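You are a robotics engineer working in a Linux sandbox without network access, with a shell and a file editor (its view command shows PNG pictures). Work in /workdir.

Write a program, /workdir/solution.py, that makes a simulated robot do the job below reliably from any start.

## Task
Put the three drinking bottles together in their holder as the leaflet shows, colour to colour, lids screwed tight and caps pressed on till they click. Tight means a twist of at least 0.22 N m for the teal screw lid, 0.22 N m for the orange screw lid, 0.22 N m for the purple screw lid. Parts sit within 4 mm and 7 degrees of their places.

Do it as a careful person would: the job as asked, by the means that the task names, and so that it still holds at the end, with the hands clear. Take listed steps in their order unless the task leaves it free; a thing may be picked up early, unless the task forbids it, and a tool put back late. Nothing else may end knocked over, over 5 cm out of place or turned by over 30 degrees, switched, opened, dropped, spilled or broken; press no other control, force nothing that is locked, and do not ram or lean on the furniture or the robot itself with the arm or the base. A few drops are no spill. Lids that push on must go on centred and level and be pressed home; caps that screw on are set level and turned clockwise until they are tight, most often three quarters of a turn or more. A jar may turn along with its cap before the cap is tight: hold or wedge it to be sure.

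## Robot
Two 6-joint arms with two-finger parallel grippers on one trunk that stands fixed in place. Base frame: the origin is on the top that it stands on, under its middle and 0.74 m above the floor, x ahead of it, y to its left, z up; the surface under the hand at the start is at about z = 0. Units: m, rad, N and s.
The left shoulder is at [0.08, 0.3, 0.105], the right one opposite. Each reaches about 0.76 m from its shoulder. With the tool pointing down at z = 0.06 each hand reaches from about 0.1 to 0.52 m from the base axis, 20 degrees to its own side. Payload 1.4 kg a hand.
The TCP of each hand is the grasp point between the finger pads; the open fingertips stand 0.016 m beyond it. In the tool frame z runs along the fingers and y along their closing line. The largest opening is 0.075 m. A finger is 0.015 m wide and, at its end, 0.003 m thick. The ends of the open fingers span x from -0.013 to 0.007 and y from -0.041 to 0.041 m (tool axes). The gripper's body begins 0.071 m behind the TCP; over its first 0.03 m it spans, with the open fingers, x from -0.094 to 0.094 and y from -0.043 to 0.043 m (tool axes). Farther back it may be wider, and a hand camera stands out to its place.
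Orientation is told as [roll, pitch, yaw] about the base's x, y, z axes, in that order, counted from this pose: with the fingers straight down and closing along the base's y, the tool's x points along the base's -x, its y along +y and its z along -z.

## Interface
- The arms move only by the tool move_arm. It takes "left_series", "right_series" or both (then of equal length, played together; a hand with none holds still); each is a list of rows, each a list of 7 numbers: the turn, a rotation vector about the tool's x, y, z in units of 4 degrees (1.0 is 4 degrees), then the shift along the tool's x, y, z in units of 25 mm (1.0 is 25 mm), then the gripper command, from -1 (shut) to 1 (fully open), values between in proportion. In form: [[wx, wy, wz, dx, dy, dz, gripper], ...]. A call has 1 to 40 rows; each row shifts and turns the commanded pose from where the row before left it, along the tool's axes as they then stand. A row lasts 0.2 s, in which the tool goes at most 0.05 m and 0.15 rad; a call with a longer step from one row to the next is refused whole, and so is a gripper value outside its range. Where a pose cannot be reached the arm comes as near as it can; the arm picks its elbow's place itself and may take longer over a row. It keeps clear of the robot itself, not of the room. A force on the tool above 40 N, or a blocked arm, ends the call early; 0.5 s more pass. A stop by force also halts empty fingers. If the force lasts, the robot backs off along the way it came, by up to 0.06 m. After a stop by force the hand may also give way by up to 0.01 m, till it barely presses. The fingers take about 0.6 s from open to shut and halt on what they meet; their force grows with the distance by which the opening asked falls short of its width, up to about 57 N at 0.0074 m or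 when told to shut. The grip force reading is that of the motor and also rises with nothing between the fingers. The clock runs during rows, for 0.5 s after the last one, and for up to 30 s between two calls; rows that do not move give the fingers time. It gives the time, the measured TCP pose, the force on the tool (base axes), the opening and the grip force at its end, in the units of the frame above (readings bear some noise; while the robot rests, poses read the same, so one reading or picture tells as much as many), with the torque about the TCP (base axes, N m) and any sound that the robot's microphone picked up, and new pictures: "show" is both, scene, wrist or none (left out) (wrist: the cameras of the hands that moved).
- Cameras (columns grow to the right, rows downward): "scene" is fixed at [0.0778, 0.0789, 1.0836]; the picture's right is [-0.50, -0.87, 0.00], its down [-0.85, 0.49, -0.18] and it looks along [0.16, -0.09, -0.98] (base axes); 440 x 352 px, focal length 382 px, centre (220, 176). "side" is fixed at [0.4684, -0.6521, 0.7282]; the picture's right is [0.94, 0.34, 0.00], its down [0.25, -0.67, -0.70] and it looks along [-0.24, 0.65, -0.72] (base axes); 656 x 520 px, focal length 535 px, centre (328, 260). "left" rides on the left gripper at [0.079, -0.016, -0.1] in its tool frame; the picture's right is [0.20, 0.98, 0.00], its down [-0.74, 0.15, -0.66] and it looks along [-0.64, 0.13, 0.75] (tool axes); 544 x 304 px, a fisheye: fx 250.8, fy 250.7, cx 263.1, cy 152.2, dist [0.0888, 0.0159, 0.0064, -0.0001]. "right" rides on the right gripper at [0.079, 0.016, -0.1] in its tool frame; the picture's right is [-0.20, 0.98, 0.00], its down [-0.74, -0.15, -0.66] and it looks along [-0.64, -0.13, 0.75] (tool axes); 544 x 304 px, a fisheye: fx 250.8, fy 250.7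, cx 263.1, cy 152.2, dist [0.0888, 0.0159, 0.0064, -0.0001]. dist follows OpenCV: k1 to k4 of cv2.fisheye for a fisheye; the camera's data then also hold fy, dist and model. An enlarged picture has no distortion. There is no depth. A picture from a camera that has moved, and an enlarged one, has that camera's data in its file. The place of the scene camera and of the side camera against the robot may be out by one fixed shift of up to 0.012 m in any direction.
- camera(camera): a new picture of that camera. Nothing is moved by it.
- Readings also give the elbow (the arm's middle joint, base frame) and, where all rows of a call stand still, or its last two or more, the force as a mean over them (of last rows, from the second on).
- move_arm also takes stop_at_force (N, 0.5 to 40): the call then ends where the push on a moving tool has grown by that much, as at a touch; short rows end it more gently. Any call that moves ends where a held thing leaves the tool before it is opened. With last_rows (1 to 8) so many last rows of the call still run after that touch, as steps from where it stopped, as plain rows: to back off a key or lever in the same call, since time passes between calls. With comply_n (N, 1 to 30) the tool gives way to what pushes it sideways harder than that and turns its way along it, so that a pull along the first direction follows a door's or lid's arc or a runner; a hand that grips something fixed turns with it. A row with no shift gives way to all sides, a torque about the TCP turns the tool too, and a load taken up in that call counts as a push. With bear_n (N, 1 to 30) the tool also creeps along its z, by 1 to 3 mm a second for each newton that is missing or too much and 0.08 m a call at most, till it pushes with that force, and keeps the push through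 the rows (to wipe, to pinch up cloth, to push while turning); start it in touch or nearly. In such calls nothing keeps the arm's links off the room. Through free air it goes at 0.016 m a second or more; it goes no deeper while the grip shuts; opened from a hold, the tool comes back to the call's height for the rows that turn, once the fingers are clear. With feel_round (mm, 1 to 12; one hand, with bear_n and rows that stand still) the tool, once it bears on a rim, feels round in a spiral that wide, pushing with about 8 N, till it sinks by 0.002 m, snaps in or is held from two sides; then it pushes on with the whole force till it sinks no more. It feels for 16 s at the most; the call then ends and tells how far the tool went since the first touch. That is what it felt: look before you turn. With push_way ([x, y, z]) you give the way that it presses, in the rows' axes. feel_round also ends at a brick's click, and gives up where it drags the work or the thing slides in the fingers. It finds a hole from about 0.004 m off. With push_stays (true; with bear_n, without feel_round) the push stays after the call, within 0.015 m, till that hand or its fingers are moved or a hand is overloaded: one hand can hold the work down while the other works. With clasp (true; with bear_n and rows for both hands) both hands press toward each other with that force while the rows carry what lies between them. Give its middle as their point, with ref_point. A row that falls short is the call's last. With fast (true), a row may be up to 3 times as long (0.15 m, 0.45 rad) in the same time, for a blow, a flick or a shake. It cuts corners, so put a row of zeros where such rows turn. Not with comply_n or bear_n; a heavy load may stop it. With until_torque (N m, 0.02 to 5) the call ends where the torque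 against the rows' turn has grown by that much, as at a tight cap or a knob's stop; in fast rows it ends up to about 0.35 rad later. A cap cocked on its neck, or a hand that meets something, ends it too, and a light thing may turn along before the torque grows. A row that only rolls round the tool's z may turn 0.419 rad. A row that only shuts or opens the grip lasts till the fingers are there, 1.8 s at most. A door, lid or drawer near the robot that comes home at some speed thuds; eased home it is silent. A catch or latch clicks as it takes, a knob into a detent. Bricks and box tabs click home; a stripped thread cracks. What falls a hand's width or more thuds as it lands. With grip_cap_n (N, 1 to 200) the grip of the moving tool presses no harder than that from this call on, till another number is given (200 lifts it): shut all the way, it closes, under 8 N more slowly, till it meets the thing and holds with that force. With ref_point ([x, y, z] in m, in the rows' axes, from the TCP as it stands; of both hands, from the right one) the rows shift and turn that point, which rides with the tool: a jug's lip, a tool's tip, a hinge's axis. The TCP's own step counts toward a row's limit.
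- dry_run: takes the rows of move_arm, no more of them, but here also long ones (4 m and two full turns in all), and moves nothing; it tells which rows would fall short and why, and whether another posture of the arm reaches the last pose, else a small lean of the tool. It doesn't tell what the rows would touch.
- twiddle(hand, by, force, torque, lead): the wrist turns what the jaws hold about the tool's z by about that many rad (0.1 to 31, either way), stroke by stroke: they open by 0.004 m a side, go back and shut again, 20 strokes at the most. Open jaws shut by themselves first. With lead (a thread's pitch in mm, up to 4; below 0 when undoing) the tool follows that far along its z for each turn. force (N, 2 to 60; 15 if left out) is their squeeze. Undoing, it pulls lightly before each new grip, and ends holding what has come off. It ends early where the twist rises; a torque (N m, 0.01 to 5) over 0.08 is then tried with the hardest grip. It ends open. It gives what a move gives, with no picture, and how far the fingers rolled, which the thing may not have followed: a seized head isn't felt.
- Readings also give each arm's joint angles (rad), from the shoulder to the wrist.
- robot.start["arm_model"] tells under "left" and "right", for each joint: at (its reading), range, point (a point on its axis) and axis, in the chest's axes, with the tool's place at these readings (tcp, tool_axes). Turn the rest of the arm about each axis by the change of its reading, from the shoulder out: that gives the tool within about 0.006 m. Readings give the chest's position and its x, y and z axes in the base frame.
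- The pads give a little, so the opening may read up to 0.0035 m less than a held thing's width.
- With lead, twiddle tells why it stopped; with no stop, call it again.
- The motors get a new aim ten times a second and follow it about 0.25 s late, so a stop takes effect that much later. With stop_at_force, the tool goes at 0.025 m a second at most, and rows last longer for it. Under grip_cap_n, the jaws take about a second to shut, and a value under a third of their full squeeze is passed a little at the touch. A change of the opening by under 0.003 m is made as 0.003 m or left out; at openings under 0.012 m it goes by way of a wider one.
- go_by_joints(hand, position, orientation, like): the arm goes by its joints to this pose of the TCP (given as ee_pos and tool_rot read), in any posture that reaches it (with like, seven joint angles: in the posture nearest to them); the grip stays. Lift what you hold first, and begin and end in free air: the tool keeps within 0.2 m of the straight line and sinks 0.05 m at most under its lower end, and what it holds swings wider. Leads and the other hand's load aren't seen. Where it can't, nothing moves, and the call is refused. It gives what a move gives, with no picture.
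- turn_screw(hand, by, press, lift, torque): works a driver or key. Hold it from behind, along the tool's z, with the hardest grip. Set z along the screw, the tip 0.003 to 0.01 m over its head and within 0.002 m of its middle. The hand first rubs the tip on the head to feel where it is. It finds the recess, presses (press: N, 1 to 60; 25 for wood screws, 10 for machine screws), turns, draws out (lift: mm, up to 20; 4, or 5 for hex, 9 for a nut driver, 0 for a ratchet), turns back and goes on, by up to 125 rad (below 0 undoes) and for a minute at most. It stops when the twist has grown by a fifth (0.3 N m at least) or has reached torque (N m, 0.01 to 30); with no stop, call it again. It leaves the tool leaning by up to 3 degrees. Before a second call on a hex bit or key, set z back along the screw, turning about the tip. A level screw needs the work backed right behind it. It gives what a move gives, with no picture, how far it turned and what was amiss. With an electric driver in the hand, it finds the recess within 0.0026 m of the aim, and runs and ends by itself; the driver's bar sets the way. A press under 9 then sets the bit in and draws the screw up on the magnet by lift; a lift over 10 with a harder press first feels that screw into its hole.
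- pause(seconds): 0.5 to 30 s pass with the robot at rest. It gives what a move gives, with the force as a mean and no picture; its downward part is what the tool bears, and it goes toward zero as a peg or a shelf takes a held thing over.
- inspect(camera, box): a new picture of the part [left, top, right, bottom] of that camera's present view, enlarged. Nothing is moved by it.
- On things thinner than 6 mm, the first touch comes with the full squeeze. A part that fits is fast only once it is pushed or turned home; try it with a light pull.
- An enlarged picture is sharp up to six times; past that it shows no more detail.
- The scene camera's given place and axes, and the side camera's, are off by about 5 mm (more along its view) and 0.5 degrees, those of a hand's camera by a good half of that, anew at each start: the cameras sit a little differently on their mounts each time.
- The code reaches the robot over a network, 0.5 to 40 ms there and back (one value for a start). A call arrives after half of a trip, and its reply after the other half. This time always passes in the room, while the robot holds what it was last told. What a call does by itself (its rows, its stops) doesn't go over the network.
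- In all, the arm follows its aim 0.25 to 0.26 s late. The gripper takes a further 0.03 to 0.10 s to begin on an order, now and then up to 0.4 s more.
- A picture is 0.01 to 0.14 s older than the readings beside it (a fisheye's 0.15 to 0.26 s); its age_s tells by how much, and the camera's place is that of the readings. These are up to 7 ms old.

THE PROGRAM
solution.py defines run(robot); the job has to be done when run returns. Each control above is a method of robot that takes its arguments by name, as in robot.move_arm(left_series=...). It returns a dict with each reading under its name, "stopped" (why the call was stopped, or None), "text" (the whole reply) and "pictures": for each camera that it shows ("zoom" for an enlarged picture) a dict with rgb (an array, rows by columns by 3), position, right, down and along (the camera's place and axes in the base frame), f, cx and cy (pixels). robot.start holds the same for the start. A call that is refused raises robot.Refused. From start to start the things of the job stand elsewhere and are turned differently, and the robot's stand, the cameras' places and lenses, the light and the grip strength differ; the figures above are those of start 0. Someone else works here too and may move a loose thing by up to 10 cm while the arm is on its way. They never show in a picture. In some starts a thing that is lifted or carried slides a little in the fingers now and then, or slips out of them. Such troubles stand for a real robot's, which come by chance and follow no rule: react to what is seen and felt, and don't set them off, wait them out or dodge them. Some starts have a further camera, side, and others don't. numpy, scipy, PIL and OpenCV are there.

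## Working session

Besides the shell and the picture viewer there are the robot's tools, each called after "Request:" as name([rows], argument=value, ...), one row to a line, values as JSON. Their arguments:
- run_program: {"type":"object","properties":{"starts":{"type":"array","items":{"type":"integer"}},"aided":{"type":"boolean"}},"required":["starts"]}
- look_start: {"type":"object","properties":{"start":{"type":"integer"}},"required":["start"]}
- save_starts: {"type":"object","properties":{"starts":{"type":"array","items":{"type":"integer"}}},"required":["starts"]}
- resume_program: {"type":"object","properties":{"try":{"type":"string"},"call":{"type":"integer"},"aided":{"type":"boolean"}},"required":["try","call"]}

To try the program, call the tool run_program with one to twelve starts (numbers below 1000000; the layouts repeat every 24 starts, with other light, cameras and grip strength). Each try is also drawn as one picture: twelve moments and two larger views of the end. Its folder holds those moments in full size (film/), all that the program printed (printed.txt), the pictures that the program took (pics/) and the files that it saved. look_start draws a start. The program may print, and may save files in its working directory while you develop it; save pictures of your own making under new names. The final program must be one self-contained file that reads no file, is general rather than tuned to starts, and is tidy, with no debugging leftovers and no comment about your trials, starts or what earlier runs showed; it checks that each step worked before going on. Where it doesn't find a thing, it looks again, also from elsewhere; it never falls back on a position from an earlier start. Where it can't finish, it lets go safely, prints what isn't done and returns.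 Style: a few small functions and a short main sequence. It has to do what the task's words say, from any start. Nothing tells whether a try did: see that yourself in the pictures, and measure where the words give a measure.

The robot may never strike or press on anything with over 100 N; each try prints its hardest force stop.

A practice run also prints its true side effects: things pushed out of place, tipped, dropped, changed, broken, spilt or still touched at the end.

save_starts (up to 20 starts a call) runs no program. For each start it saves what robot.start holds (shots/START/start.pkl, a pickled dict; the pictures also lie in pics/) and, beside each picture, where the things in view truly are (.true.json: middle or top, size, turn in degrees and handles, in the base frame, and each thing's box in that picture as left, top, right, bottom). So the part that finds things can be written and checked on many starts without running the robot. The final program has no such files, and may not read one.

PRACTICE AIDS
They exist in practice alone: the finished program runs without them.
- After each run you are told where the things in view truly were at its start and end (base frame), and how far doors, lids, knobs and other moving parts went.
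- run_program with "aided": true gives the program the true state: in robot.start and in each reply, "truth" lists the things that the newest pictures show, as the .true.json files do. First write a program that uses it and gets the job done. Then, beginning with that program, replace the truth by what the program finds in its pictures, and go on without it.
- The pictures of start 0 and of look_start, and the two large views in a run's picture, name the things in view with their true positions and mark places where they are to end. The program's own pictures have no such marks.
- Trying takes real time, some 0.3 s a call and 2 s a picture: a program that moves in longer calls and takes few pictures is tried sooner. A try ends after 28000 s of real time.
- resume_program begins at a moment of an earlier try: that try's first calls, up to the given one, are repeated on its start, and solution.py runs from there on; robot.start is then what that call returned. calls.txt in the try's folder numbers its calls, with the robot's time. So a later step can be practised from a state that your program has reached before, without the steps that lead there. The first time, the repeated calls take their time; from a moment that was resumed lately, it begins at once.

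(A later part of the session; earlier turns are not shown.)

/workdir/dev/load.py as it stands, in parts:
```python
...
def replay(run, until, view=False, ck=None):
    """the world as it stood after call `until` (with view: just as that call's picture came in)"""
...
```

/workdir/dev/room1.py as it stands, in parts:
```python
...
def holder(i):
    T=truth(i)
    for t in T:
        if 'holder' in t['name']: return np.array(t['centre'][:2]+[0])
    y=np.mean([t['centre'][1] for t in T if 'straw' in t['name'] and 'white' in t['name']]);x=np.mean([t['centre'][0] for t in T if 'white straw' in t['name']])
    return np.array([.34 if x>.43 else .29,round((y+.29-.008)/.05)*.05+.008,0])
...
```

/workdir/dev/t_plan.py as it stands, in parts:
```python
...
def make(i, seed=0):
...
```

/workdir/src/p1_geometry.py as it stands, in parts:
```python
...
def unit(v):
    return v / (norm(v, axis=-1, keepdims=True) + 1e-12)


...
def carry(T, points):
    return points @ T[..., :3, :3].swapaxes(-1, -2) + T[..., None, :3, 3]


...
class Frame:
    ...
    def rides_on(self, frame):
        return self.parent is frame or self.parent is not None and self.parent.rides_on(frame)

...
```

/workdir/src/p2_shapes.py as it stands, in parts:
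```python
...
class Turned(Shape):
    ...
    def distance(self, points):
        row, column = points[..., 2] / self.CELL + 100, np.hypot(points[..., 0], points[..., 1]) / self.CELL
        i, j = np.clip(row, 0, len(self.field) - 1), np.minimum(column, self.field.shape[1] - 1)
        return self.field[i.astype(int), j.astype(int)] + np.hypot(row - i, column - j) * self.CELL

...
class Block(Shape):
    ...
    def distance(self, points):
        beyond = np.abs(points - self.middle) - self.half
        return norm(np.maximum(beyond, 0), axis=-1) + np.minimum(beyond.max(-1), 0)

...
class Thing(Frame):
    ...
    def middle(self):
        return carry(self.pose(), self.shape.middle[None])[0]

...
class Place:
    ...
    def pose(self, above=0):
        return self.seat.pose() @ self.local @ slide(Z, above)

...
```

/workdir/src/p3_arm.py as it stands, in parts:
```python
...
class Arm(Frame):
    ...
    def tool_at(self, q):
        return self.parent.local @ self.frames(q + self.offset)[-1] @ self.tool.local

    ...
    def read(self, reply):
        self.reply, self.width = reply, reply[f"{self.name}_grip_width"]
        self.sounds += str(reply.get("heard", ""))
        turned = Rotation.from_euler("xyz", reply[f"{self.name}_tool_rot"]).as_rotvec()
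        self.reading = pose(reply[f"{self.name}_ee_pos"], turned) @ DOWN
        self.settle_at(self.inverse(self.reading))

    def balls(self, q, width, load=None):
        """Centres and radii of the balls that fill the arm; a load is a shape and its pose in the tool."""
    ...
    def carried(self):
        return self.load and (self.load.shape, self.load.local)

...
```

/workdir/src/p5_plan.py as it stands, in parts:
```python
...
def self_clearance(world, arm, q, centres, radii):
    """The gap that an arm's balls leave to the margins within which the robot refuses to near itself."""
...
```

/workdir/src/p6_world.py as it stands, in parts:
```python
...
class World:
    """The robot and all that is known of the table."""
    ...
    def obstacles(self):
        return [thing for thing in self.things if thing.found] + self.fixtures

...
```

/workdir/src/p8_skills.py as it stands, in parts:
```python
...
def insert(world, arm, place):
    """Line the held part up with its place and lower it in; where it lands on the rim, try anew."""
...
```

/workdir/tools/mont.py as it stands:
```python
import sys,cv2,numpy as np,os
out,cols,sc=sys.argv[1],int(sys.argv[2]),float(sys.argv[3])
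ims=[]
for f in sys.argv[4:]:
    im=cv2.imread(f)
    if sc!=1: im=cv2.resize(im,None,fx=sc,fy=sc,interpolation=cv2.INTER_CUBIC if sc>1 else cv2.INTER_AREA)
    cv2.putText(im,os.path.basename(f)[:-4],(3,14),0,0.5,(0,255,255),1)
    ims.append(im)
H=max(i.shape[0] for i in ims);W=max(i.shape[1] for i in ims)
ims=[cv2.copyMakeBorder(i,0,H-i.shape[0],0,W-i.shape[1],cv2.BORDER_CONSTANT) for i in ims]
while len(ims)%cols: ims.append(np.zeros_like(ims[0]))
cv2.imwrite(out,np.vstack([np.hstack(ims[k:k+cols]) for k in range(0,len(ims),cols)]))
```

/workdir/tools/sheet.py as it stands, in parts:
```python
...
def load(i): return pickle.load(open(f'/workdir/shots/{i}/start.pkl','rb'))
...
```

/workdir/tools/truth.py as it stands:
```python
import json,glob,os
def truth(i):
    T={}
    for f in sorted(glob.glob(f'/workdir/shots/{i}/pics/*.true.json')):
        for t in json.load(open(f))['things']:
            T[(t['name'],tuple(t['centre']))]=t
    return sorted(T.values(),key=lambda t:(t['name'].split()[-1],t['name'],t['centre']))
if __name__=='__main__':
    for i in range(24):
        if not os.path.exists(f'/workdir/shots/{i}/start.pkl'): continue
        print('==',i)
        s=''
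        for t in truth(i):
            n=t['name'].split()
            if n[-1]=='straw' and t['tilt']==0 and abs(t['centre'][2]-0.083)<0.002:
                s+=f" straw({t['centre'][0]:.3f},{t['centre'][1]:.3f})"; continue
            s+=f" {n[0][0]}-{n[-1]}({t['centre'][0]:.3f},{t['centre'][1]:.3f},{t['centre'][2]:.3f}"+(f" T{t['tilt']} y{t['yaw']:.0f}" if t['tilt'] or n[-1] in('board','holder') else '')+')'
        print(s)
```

View /workdir/view/m.png

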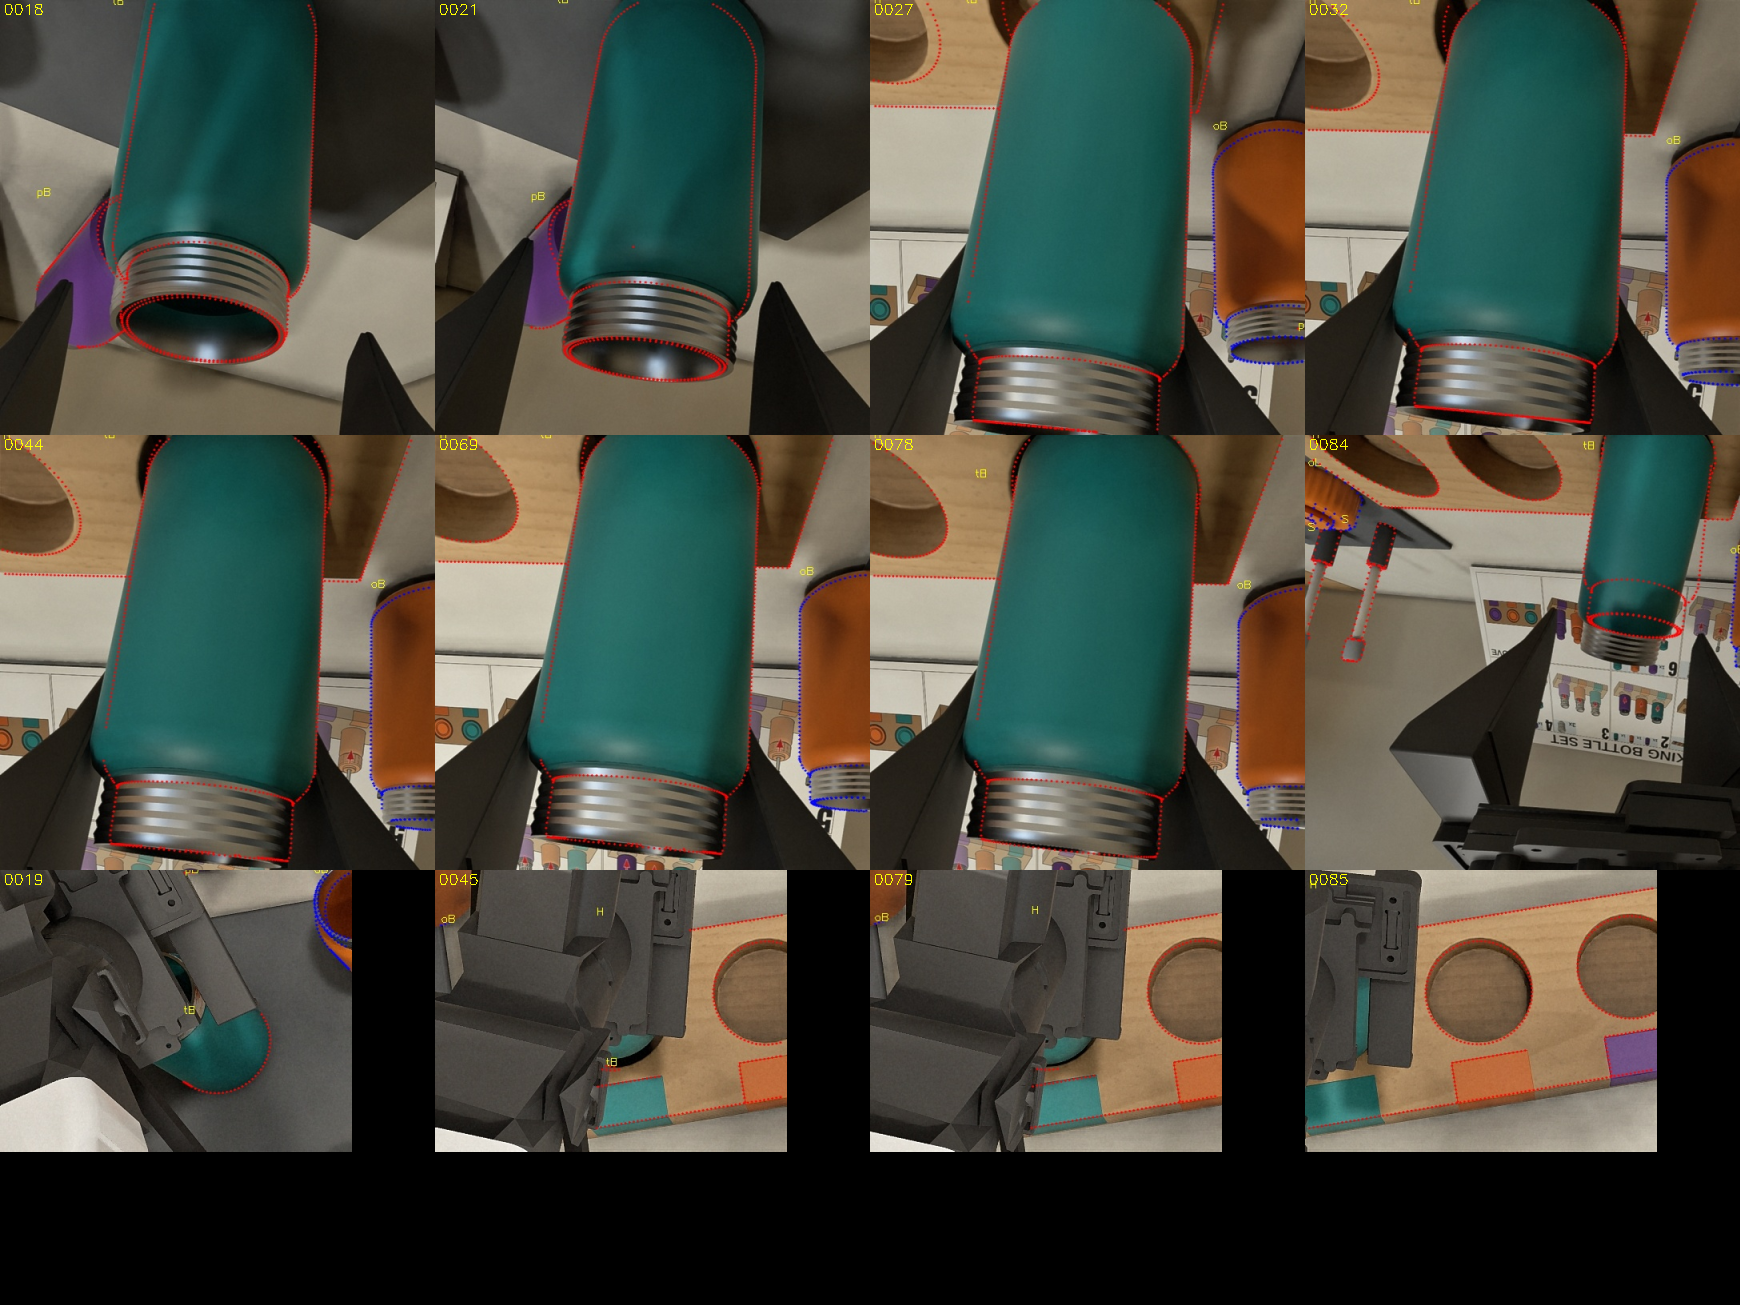

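```bash
cd /workdir && export OMP_NUM_THREADS=1 OPENBLAS_NUM_THREADS=1; cat > dev/t_path.py <<'E'
exec(open('/workdir/dev/load.py').read())
def parts_of(w,arm,q,load=None):
    centres,radii=arm.balls(q,arm.width,arm.carried())
    G={'floor':(centres[...,5:,2]-radii[5:]).min(-1)-w.floor,'self':self_clearance(w,arm,q,centres,radii)}
    pts=centres.reshape(-1,3)
    G['wall']=((w.walls-pts[:,:2]).min(1).reshape(centres.shape[:-1])-radii).min(-1)
    for t in w.obstacles():
        if not t.rides_on(arm): G[t.name]=np.minimum(G.get(t.name,1),(t.shape.distance(carry(inv(t.pose()),pts)).reshape(centres.shape[:-1])-radii).min(-1))
    return G
_fp=find_path
def find_path(w,arm,goal):
    try: return _fp(w,arm,goal)
    except Trouble:
        print('FAIL',arm.name,arm.q.round(2),goal.round(2),arm.tool_at(arm.q)[:3,3],arm.tool_at(goal)[:3,3],'floor',w.floor)
        q=np.linspace(arm.q,goal,11)
        for n,g in parts_of(w,arm,q).items():
            if g.min()<0.03: print('   ',n,(g*1000).round())
        raise
for run,n in [a.split(':') for a in sys.argv[1:]]:
    replay(run,int(n))
E
python dev/t_path.py 024_start1:219 024_start1:683 024_start7:276 024_start7:512 024_start7:602 024_start15:375 2>&1 | grep -v "see \|move \|line up\|trial\|confirm\|width" | cut -c1-220
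```

```text
    plan basket 0.1355252805241878 right [ 0.2784  0.8201 -0.5     0.      0.      0.069 ] [0.0059 0.0017 1.     0.2788 0.3336 0.0161]
FAIL right [-1.31 -0.65  1.75  1.4  -0.   -0.01] [ 1.23  0.67  1.29  0.14 -0.01  0.  ] [ 0.1019 -0.4546  0.2616] [0.2627 0.2846 0.1153] floor 0.008
    teal bottle [498. 540. 558. 562. 559. 514. 417. 301. 164.  17.  31.]
    purple bottle [381. 406. 415. 415. 409. 345. 263. 165.  58.  18. 125.]
    basket [380. 408. 418. 418. 409. 345. 262. 162.  56.  17.  34.]
    next workplace [100.  36. -20. -55.   4.  96. 172. 201. 220. 234. 251.]
Trouble: no free way for the right arm.
    TROUBLE no free way for the right arm
    plan straw 0.9761179715693935 right [0.8315 0.5556 0.     0.     0.     0.145 ] [ 0.0228 -0.0075  0.9997  0.4597 -0.0571  0.0079]
FAIL right [-1.29 -0.63  1.74  1.39 -0.   -0.  ] [ 0.5  -0.13  2.66 -0.94 -0.07  0.03] [ 0.1053 -0.4662  0.2654] [ 0.4132 -0.0915  0.1537] floor 0.008
    straw [370. 374. 357. 317. 266. 209. 145.  74.   2.  -1.  38.]
    next workplace [110.  62.   6. -41. -51.  -7.  47. 109. 154. 184. 207.]
Trouble: no free way for the right arm.
    TROUBLE no free way for the right arm
    plan purple lid 0.20335542125646427 right [ 0.5345  0.3571 -0.766   0.      0.      0.021 ] [-0.0088  0.0068  0.9999  0.3501 -0.0856  0.0081]
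FAIL right [-1.3  -0.65  1.75  1.4  -0.   -0.  ] [ 0.67 -0.23  2.34  0.33  0.06  0.05] [ 0.1025 -0.4535  0.2612] [ 0.3174 -0.1066  0.0749] floor 0.008
    next workplace [ 41.  -1. -42. -54. -64. -24.  27.  86. 130. 148. 157.]
Trouble: no free way for the right arm.
    TROUBLE no free way for the right arm
FAIL right [1.23 0.46 1.04 1.2  0.55 0.89] [-1.3  -0.65  1.75  1.4   0.    0.  ] [0.2653 0.1075 0.1952] [ 0.1007 -0.4624  0.261 ] floor 0.008
    next workplace [182. 168. 156. 144. 101.  20. -42. -60. -47.  -9.  39.]
Trouble: no free way for the right arm.
    TROUBLE no free way for the right arm
    plan teal lid 2.889800463295997 right [ 0.0566  0.8642 -0.5    -0.0004 -0.006   0.0315] [ 0.225   0.0053  0.9744  0.4725 -0.1296  0.0052]
FAIL right [-1.29 -0.65  1.75  1.4   0.01  0.01] [-0.02  0.77  1.17  1.35 -1.04 -1.4 ] [ 0.1001 -0.4615  0.2629] [ 0.4826 -0.1872  0.0663] floor 0.008
    floor [238. 234. 227. 214. 197. 176. 153. 126.  98.  69.  24.]
    next workplace [  39.   -5.  -50.  -72. -120. -134. -114.  -80.  -35.   20.   83.]
Trouble: no free way for the right arm.
    TROUBLE no free way for the right arm
    plan basket 1.4287870705450967 left [ 0.9979 -0.0654  0.     -0.007   0.0005  0.069 ] [ 0.9926 -0.104   0.0625  0.3438  0.4472  0.0218]
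FAIL left [-1.39  0.24  2.35 -1.04 -1.13 -0.04] [ 1.3  -0.65  1.75  1.4   0.    0.  ] [ 0.2877 -0.0728  0.139 ] [0.1084 0.4527 0.2585] floor 0.008
    floor [ 24.  46.  70.  95. 122. 149. 176. 202. 218. 227. 235.]
    wall [213. 204. 195. 184. 173. 109.  30. -18. -38. -29.  10.]
    holder [ 96.  29.  44. 108. 193. 273. 324. 325. 323. 317. 310.]
    teal bottle [ 36.  32.  10.  95. 191. 271. 337. 362. 360. 355. 337.]
    basket [ 35.  20.  19.  94. 190. 273. 338. 364. 363. 357. 337.]
Trouble: no free way for the left arm.
    TROUBLE no free way for the left arm
```

```bash
cd /workdir && ls shots/7 shots/7/pics shots/8/pics shots/1/pics; python - <<'E'
import json,glob
seen={}
import sys; sys.path.insert(0,'tools')
for i in range(24):
    fs=glob.glob(f'shots/{i}/pics/*.true.json')
    T=[t for f in fs for t in (lambda j: j if isinstance(j,list) else j.get('things',j))(json.load(open(f)))]
    H=[t for t in T if 'holder' in t['name']]
    if not H: continue
    h=H[0]['centre']
    for t in T:
        if t['centre'][1]-h[1]<-0.56 or t['centre'][1]-h[1]>0.56:
            seen[(t['name'],round(t['centre'][0]-h[0],2),round(t['centre'][1]-h[1],2))]=(t['centre'][2],t.get('size'))
for k,v in sorted(seen.items()): print(k,v)
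E
```

```text
shots/1/pics:
000_left.json
000_left.png
000_left.true.json
000_right.json
000_right.png
000_right.true.json
000_scene.json
000_scene.png
000_scene.true.json
000_side.json
000_side.png
000_side.true.json

shots/7:
pics
start.pkl

shots/7/pics:
000_left.json
000_left.png
000_left.true.json
000_right.json
000_right.png
000_right.true.json
000_scene.json
000_scene.png
000_scene.true.json
000_side.json
000_side.png
000_side.true.json

shots/8/pics:
000_left.json
000_left.png
000_left.true.json
000_right.json
000_right.png
000_right.true.json
000_scene.json
000_scene.png
000_scene.true.json
000_side.json
000_side.png
000_side.true.json
```

```bash
cd /workdir && python tools/mont.py view/m.png 2 1.3 shots/7/pics/000_side.png shots/7/pics/000_scene.png shots/8/pics/000_scene.png shots/7/pics/000_right.png; grep -h "^\[" runs/024_start7/calls.txt | head -3; head -30 runs/024_start7/calls.txt | cut -c1-150
```

```text
1 5.0 s move_arm
2 9.9 s move_arm
3 9.9 s inspect
4 10.0 s inspect
5 10.0 s inspect
6 10.0 s inspect
7 10.1 s inspect
8 10.1 s inspect
9 10.1 s inspect
10 10.1 s inspect
11 10.2 s inspect
12 21.3 s inspect
13 21.6 s inspect
14 21.9 s inspect
15 22.1 s inspect
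16 27.1 s move_arm
17 27.2 s camera
18 29.5 s inspect
19 33.0 s move_arm
20 33.1 s inspect
21 36.4 s move_arm
22 41.6 s move_arm
23 44.3 s move_arm
24 44.4 s inspect
25 44.6 s inspect
26 46.0 s move_arm
27 46.0 s inspect
28 46.3 s inspect
29 47.5 s move_arm
30 48.9 s move_arm
```

View /workdir/view/m.png

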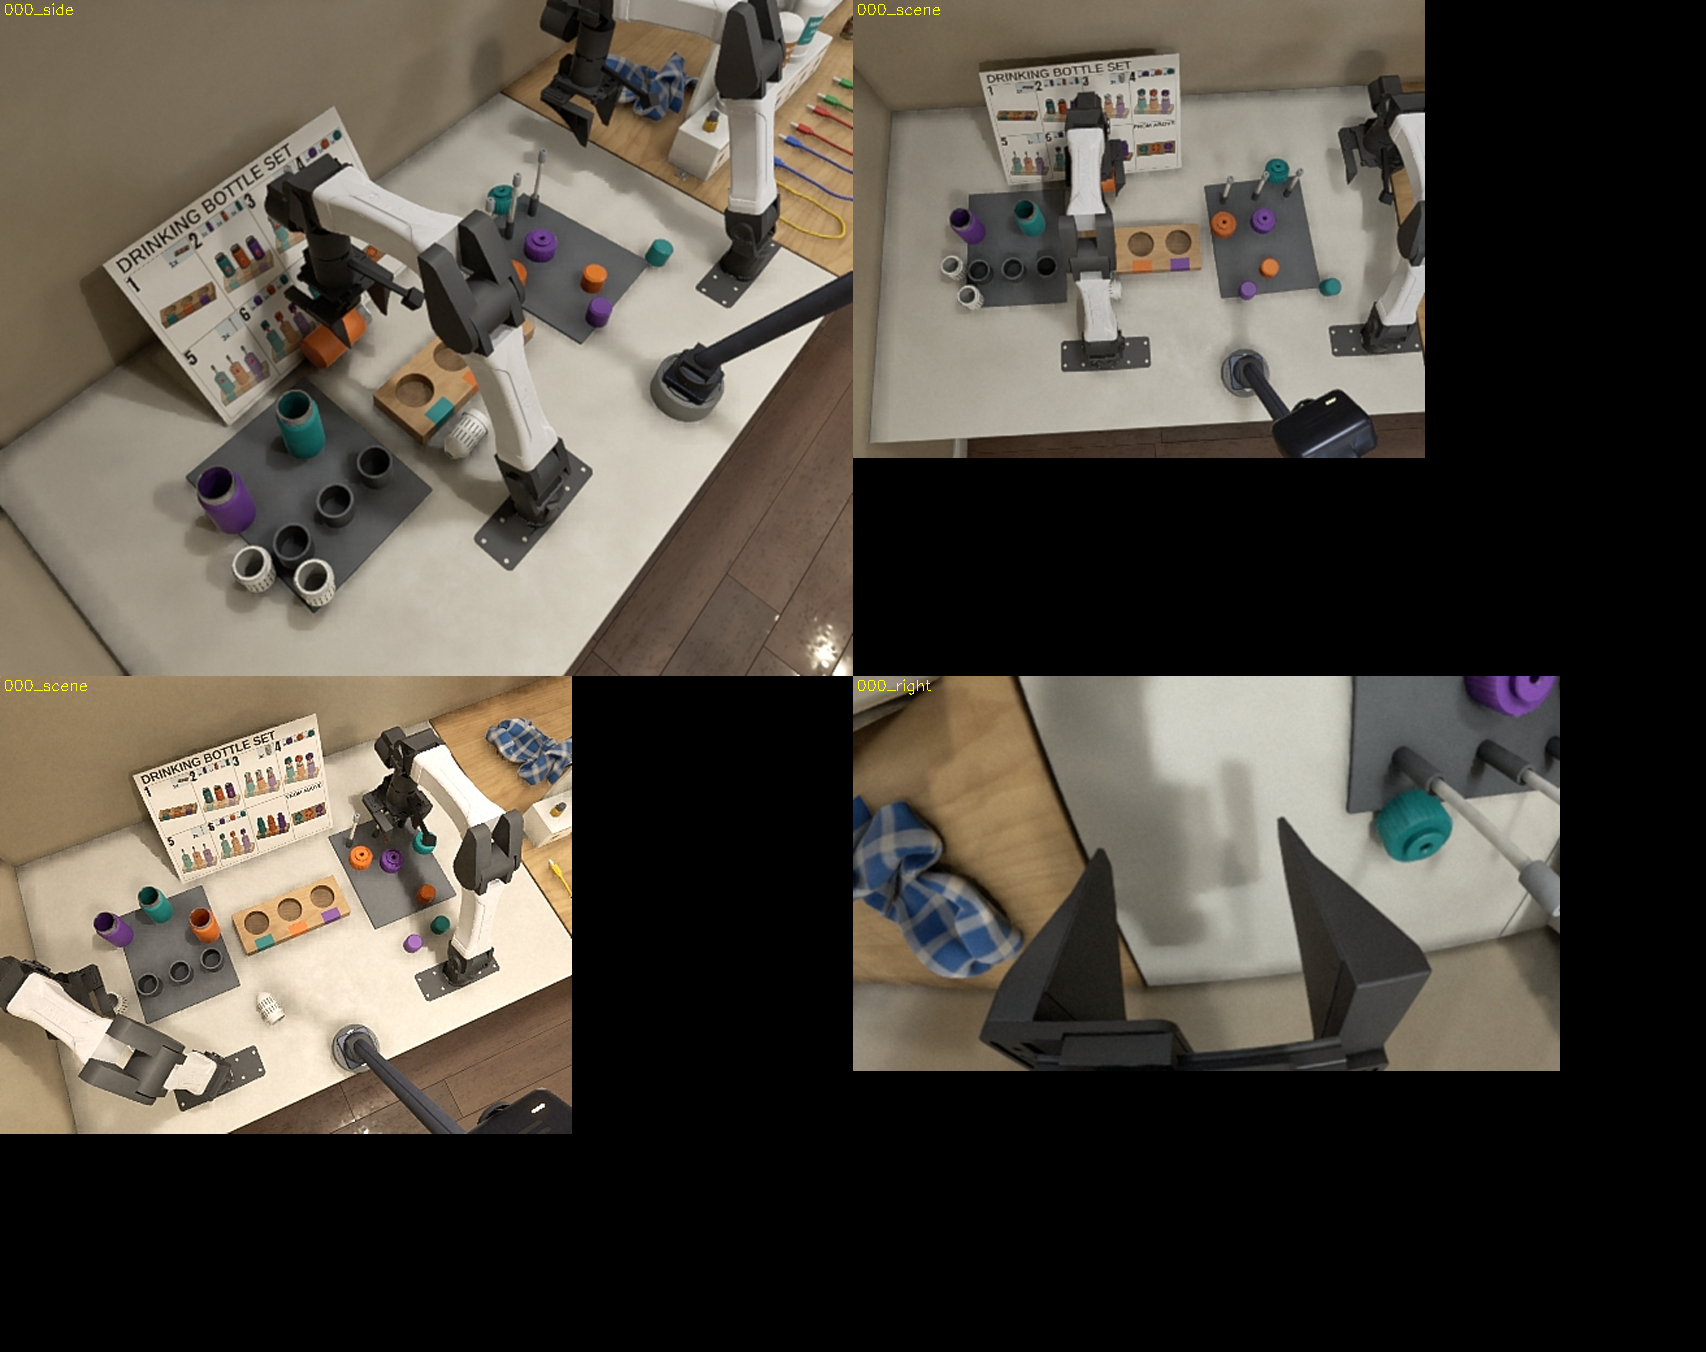

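View /workdir/runs/024_start7/film.png

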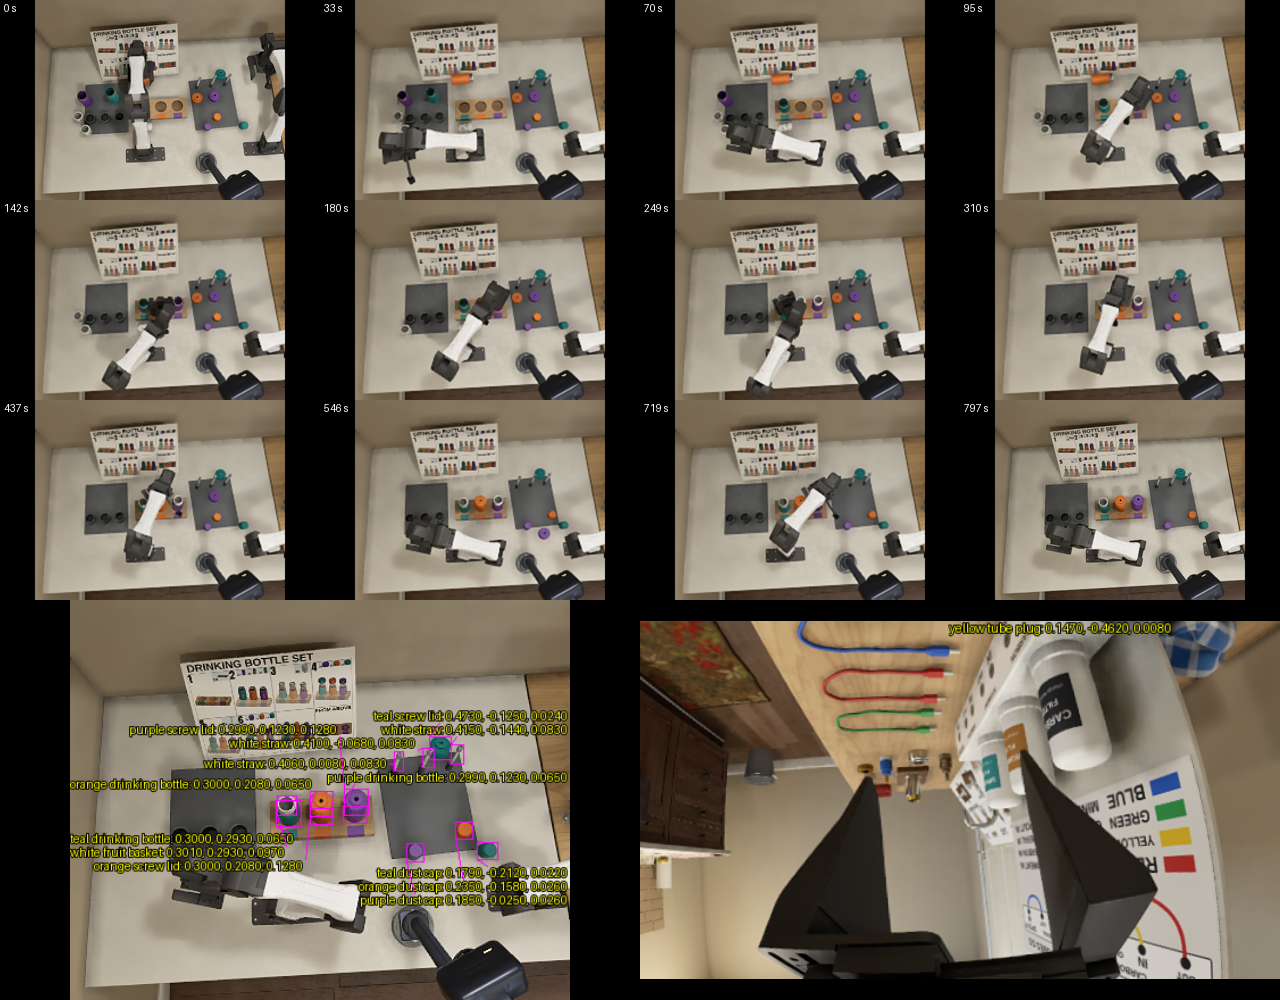

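```bash
cd /workdir && python - <<'E'
import json,numpy as np,cv2,glob,sys
sys.path.insert(0,'tools')
from truth import truth
p=json.load(open('shots/7/pics/000_side.json'))
def ray(p,u,v): return np.array(p['position']),np.array(p['right'])*(u-p['cx'])/p['f']+np.array(p['down'])*(v-p['cy'])/p['f']+np.array(p['along'])
for u,v,z in ((668/1.3,163/1.3,0),(706/1.3,182/1.3,0),(683/1.3,122/1.3,0.05),(706/1.3,105/1.3,0.05),(500/1.3,92/1.3,0)):
    o,d=ray(p,u,v); print(o+d*(z-o[2])/d[2])
print(p['position'])
import os
fs=[]
for i in range(24):
    f=f'shots/{i}/pics/000_side.json'
    if os.path.exists(f): 
        q=json.load(open(f)); print(i,q['position'],q['along'])
E
```

```text
[ 0.31387689 -0.44665066  0.        ]
[ 0.22982566 -0.44980986  0.        ]
[ 0.33666637 -0.51245006  0.05      ]
[ 0.33042593 -0.59190666  0.05      ]
[ 0.70788077 -0.39437259  0.        ]
[-0.0499, 0.6584, 0.9252]
0 [0.4684, -0.6521, 0.7282] [-0.2384, 0.6549, -0.7171]
1 [-0.1015, -1.1694, 1.0917] [0.2567, 0.7772, -0.5746]
2 [-1.4531, -2.0056, 0.6588] [0.6531, 0.7343, -0.185]
3 [-0.2912, -0.6126, 0.537] [0.6541, 0.5603, -0.5081]
4 [-0.2595, -0.7285, 0.9135] [0.4782, 0.6308, -0.611]
5 [-0.2026, -1.1079, 0.4382] [0.4503, 0.8449, -0.2888]
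6 [-0.0573, -0.9406, 1.071] [0.2826, 0.6123, -0.7384]
7 [-0.0499, 0.6584, 0.9252] [0.3836, -0.4123, -0.8263]
8 [-0.0258, -0.6247, 0.7567] [0.3992, 0.622, -0.6736]
9 [-1.2041, -2.1278, 0.705] [0.5677, 0.7981, -0.2017]
10 [0.0975, -0.738, 0.3792] [0.2268, 0.9291, -0.2922]
11 [-0.287, -0.466, 0.4794] [0.7122, 0.5709, -0.4084]
12 [-0.1278, -0.7625, 1.1161] [0.3393, 0.5065, -0.7927]
13 [0.3674, -1.0938, 1.2986] [-0.0288, 0.7029, -0.7107]
14 [-0.1266, -0.912, 0.8302] [0.365, 0.7608, -0.5366]
15 [-0.0407, -0.9429, 0.9732] [0.3161, 0.6552, -0.6861]
16 [-0.009, -0.2467, 0.9596] [0.362, 0.3892, -0.8471]
17 [0.0482, -0.651, 0.8634] [0.3145, 0.5475, -0.7755]
18 [-0.1813, -0.8556, 0.9666] [0.3636, 0.6651, -0.6522]
19 [-0.5124, -0.928, 1.2638] [0.4592, 0.5931, -0.6613]
20 [-0.0431, -0.8036, 0.9653] [0.2724, 0.6956, -0.6647]
21 [0.3029, -0.9513, 1.1315] [0.0041, 0.6217, -0.7832]
23 [0.181, -1.2832, 1.269] [0.0919, 0.7334, -0.6736]
```

```bash
cd /workdir && python tools/mont.py view/m.png 3 0.9 shots/2/pics/000_side.png shots/9/pics/000_side.png shots/5/pics/000_side.png shots/1/pics/000_side.png shots/23/pics/000_side.png shots/19/pics/000_side.png
```

```text
(no output)
```

View /workdir/view/m.png

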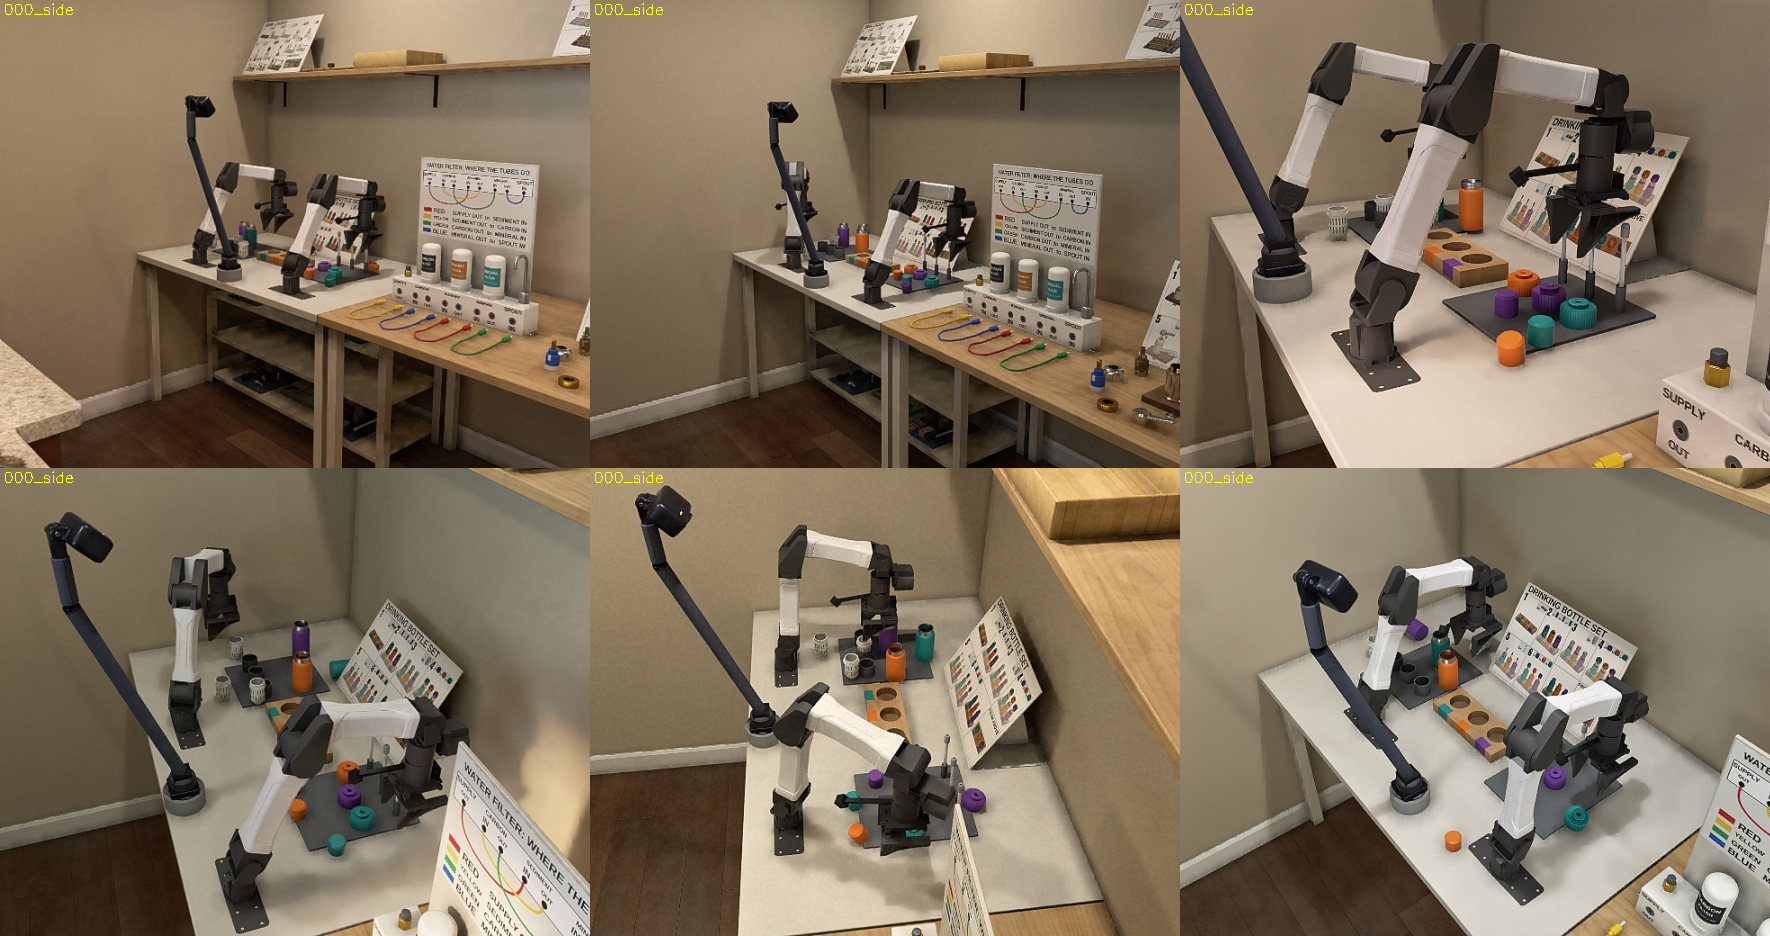

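```bash
cd /workdir && cat > /tmp/a.py <<'E'
exec(open('/workdir/dev/load.py').read())
def tri(obs):
    A=np.zeros((3,3));b=np.zeros(3)
    for i,u,v in obs:
        p=json.load(open(f'/workdir/shots/{i}/pics/000_side.json')); u/=.9;v/=.9
        T=truth(i); T=T.values() if isinstance(T,dict) else T
        h=[t for t in T if 'holder' in t['name']][0]['centre']
        o=np.array(p['position'])-[h[0],h[1],0]; d=unit(np.array(p['right'])*(u-p['cx'])/p['f']+np.array(p['down'])*(v-p['cy'])/p['f']+np.array(p['along']))
        M=np.eye(3)-np.outer(d,d);A+=M;b+=M@o
    return solve(A,b)
print('top left',tri([(1,459,275),(23,364,337),(2,421,157),(9,404,164)]))
print('base front left top',tri([(5,1657-1180,381),(2,391,280),(9,964-590,292),(19,1637-1180,882-468)]))
print('can top',tri([(19,1720-1180,875-468),(2,431,244),(9,1001-590,253)]))
w=World.__new__(World)
E
python /tmp/a.py; cat dev/t_plan.py
```

```text
import json, sys, pickle, glob, time, os
sys.path[:0] = ['/workdir/dev', '/workdir/tools']
exec(''.join(open(f).read() for f in sorted(glob.glob('/workdir/src/p[1-9]*.py'))))
from truth import truth
from dbg import short
np.set_printoptions(precision=2, suppress=True, linewidth=200)
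LAST = [0]
def note(*a): LAST[0] = a
def make(i, seed=0):
    rng = np.random.default_rng(seed + i)
    class R: start = pickle.load(open(f'/workdir/shots/{i}/start.pkl', 'rb'))
    w = World(R); T = truth(i)
    for a in w.arms: a.q = a.parked
    H = next((np.array(t['centre'][:2] + [0]) for t in T if 'holder' in t['name']), None)
    st = np.array([t['centre'] for t in T if t['name'] == 'white straw']).mean(0)
    if H is None: H = np.array([.34 if st[0] > .43 else .29, round((st[1] + .29 - .008) / .05) * .05 + .008, 0])
    w.holder.reset(pose(H), spread(1, 1)); w.holder.found = True; w.mark_out()
    for t in T:
        kind = t['name'].split()[-1]
        if kind not in w.parts: continue
        p = next(p for p in w.parts[kind] if not p.found and (not p.colour or t['name'].startswith(p.colour)))
        yaw = rng.uniform(0, 7)
        if t['tilt'] > 5:
            if t['tilt'] > 45: yaw = (t['yaw'] + 90) * DEG + np.pi * seed
        p.reset(pose(t['centre']) @ spin(Z, yaw) @ spin(Y, t['tilt'] * DEG) @ pose(-p.shape.middle), spread(1, 1)); p.found = True
    xs, ys = (np.arange(a, b, 0.01) for a, b in zip(*w.table)); cells = grid(xs, ys, [0])
    plain = np.ones(len(cells), bool)
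    for c, h in ((H + [.028, .29, 0], (.115, .14)), (H + [.028, -.29, 0], (.115, .14)), (H, (.055, .14))):
        plain &= (np.abs(cells - c)[:, :2] > h).any(1)
    plain &= (cells[:, 0] > 0.02) & ~((np.abs(np.abs(cells[:, 1]) - 0.3) < 0.06) & (cells[:, 0] < 0.27))
    room = cv2.distanceTransform(np.pad(plain.reshape(len(xs), -1), 1).astype(np.uint8), cv2.DIST_L2, 5)
    w.bare = cells, 0.01 * room[1:-1, 1:-1].ravel(); w.floor = BOARD
    return w
def pick(world, arm, part, grip):
    arm.load = part; part.reset(inv(grip), spread(0, 0), arm.tool)
if __name__ == '__main__':
  for i in map(int, sys.argv[1:]):
    if i % 24 == 22: continue
    w = make(i % 24, i // 24); out = f'{i} H{w.holder.middle()[:2]}'; t0 = time.time()
    for kind, places in w.places.items():
        for n in range(7):
            op = [p for p in places if p.is_open()]
            if not op: break
            try: arm = fetch(w, kind, op)
            except Trouble as e:
                out += f' **{kind} {e}'
                for p in op: p.done = True
                break
            part = arm.load
            costs, place = min([(seat_costs(w, part, pl, arm, inv(part.local)[None]), pl) for pl in op if suits(part, pl)], key=lambda c: c[0].min())
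            tilt = np.degrees(np.arctan2(inv(part.local)[0, 2] ** 2 + inv(part.local)[1, 2] ** 2, -inv(part.local)[2, 2]))
            if np.isfinite(costs.min()):
                out += f' {short(part)}{arm.name[0]}{LAST[0][2]:.1f}'
                part.reset(place.local, spread(0, 0), place.seat); place.done = True; arm.load = None
                if kind == 'straw': part.shape = SHAPES['straw']
                if kind == 'lid':
                    try: a, s = plan_stroke(w, part); out += f'[{a.name[0]}{len(s)}]'
                    except Trouble: out += '[**]'
            else:
                g = inv(part.local)[None]
                c, _, T = plan_stopover(w, part, [Take(0, arm, g)], place)
                if T is None: out += ' **nostop'; place.done = True; part.lose = 1; arm.load = None; part.found = False; continue
                out += f' ({short(part)}{arm.name[0]} via {T[:2, 3]} z{T[2, 2]:.0f} {c:.1f})'
                part.reset(T, spread(0, 0)); arm.load = None
    print(out, f'{time.time() - t0:.0f}s', flush=True)Traceback (most recent call last):
  File "/tmp/a.py", line 11, in <module>
    print('top left',tri([(1,459,275),(23,364,337),(2,421,157),(9,404,164)]))
                     ~~~^^^^^^^^^^^^^^^^^^^^^^^^^^^^^^^^^^^^^^^^^^^^^^^^^^^^
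  File "/tmp/a.py", line 7, in tri
    h=[t for t in T if 'holder' in t['name']][0]['centre']
      ~~~~~~~~~~~~~~~~~~~~~~~~~~~~~~~~~~~~~~~^^^
IndexError: list index out of range
```

```bash
cd /workdir && cat > /tmp/a.py <<'E'
import sys; sys.path.insert(0,'/workdir/dev')
from t_plan import *
np.set_printoptions(precision=3)
def tri(obs):
    A=np.zeros((3,3));b=np.zeros(3)
    for i,u,v in obs:
        p=json.load(open(f'/workdir/shots/{i}/pics/000_side.json')); u/=.9;v/=.9
        h=make(i).holder.middle()
        o=np.array(p['position'])-[h[0],h[1],0]; d=unit(np.array(p['right'])*(u-p['cx'])/p['f']+np.array(p['down'])*(v-p['cy'])/p['f']+np.array(p['along']))
        M=np.eye(3)-np.outer(d,d);A+=M;b+=M@o
    return solve(A,b)
print('top left',tri([(1,459,275),(23,364,337),(2,421,157),(9,404,164)]))
print('base front left top',tri([(5,1657-1180,381),(2,391,280),(9,964-590,292),(19,1637-1180,882-468)]))
print('can top',tri([(19,1720-1180,875-468),(2,431,244),(9,1001-590,253)]))
print([ (i,make(i).holder.middle()[:2].round(2).tolist()) for i in range(24) if i!=22])
E
python /tmp/a.py
```

```text
top left [ 0.015 -0.692  0.502]
base front left top [-0.055 -0.63   0.062]
can top [-0.019 -0.767  0.217]
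[(0, [0.34, 0.01]), (1, [0.34, 0.16]), (2, [0.34, 0.06]), (3, [0.34, 0.01]), (4, [0.34, 0.11]), (5, [0.34, 0.01]), (6, [0.34, -0.09]), (7, [0.29, 0.21]), (8, [0.34, 0.01]), (9, [0.34, 0.11]), (10, [0.34, 0.16]), (11, [0.34, 0.11]), (12, [0.34, -0.09]), (13, [0.34, 0.11]), (14, [0.34, 0.11]), (15, [0.34, -0.09]), (16, [0.34, 0.21]), (17, [0.34, -0.09]), (18, [0.34, 0.06]), (19, [0.29, 0.11]), (20, [0.34, 0.11]), (21, [0.34, -0.09]), (23, [0.34, 0.01])]
```

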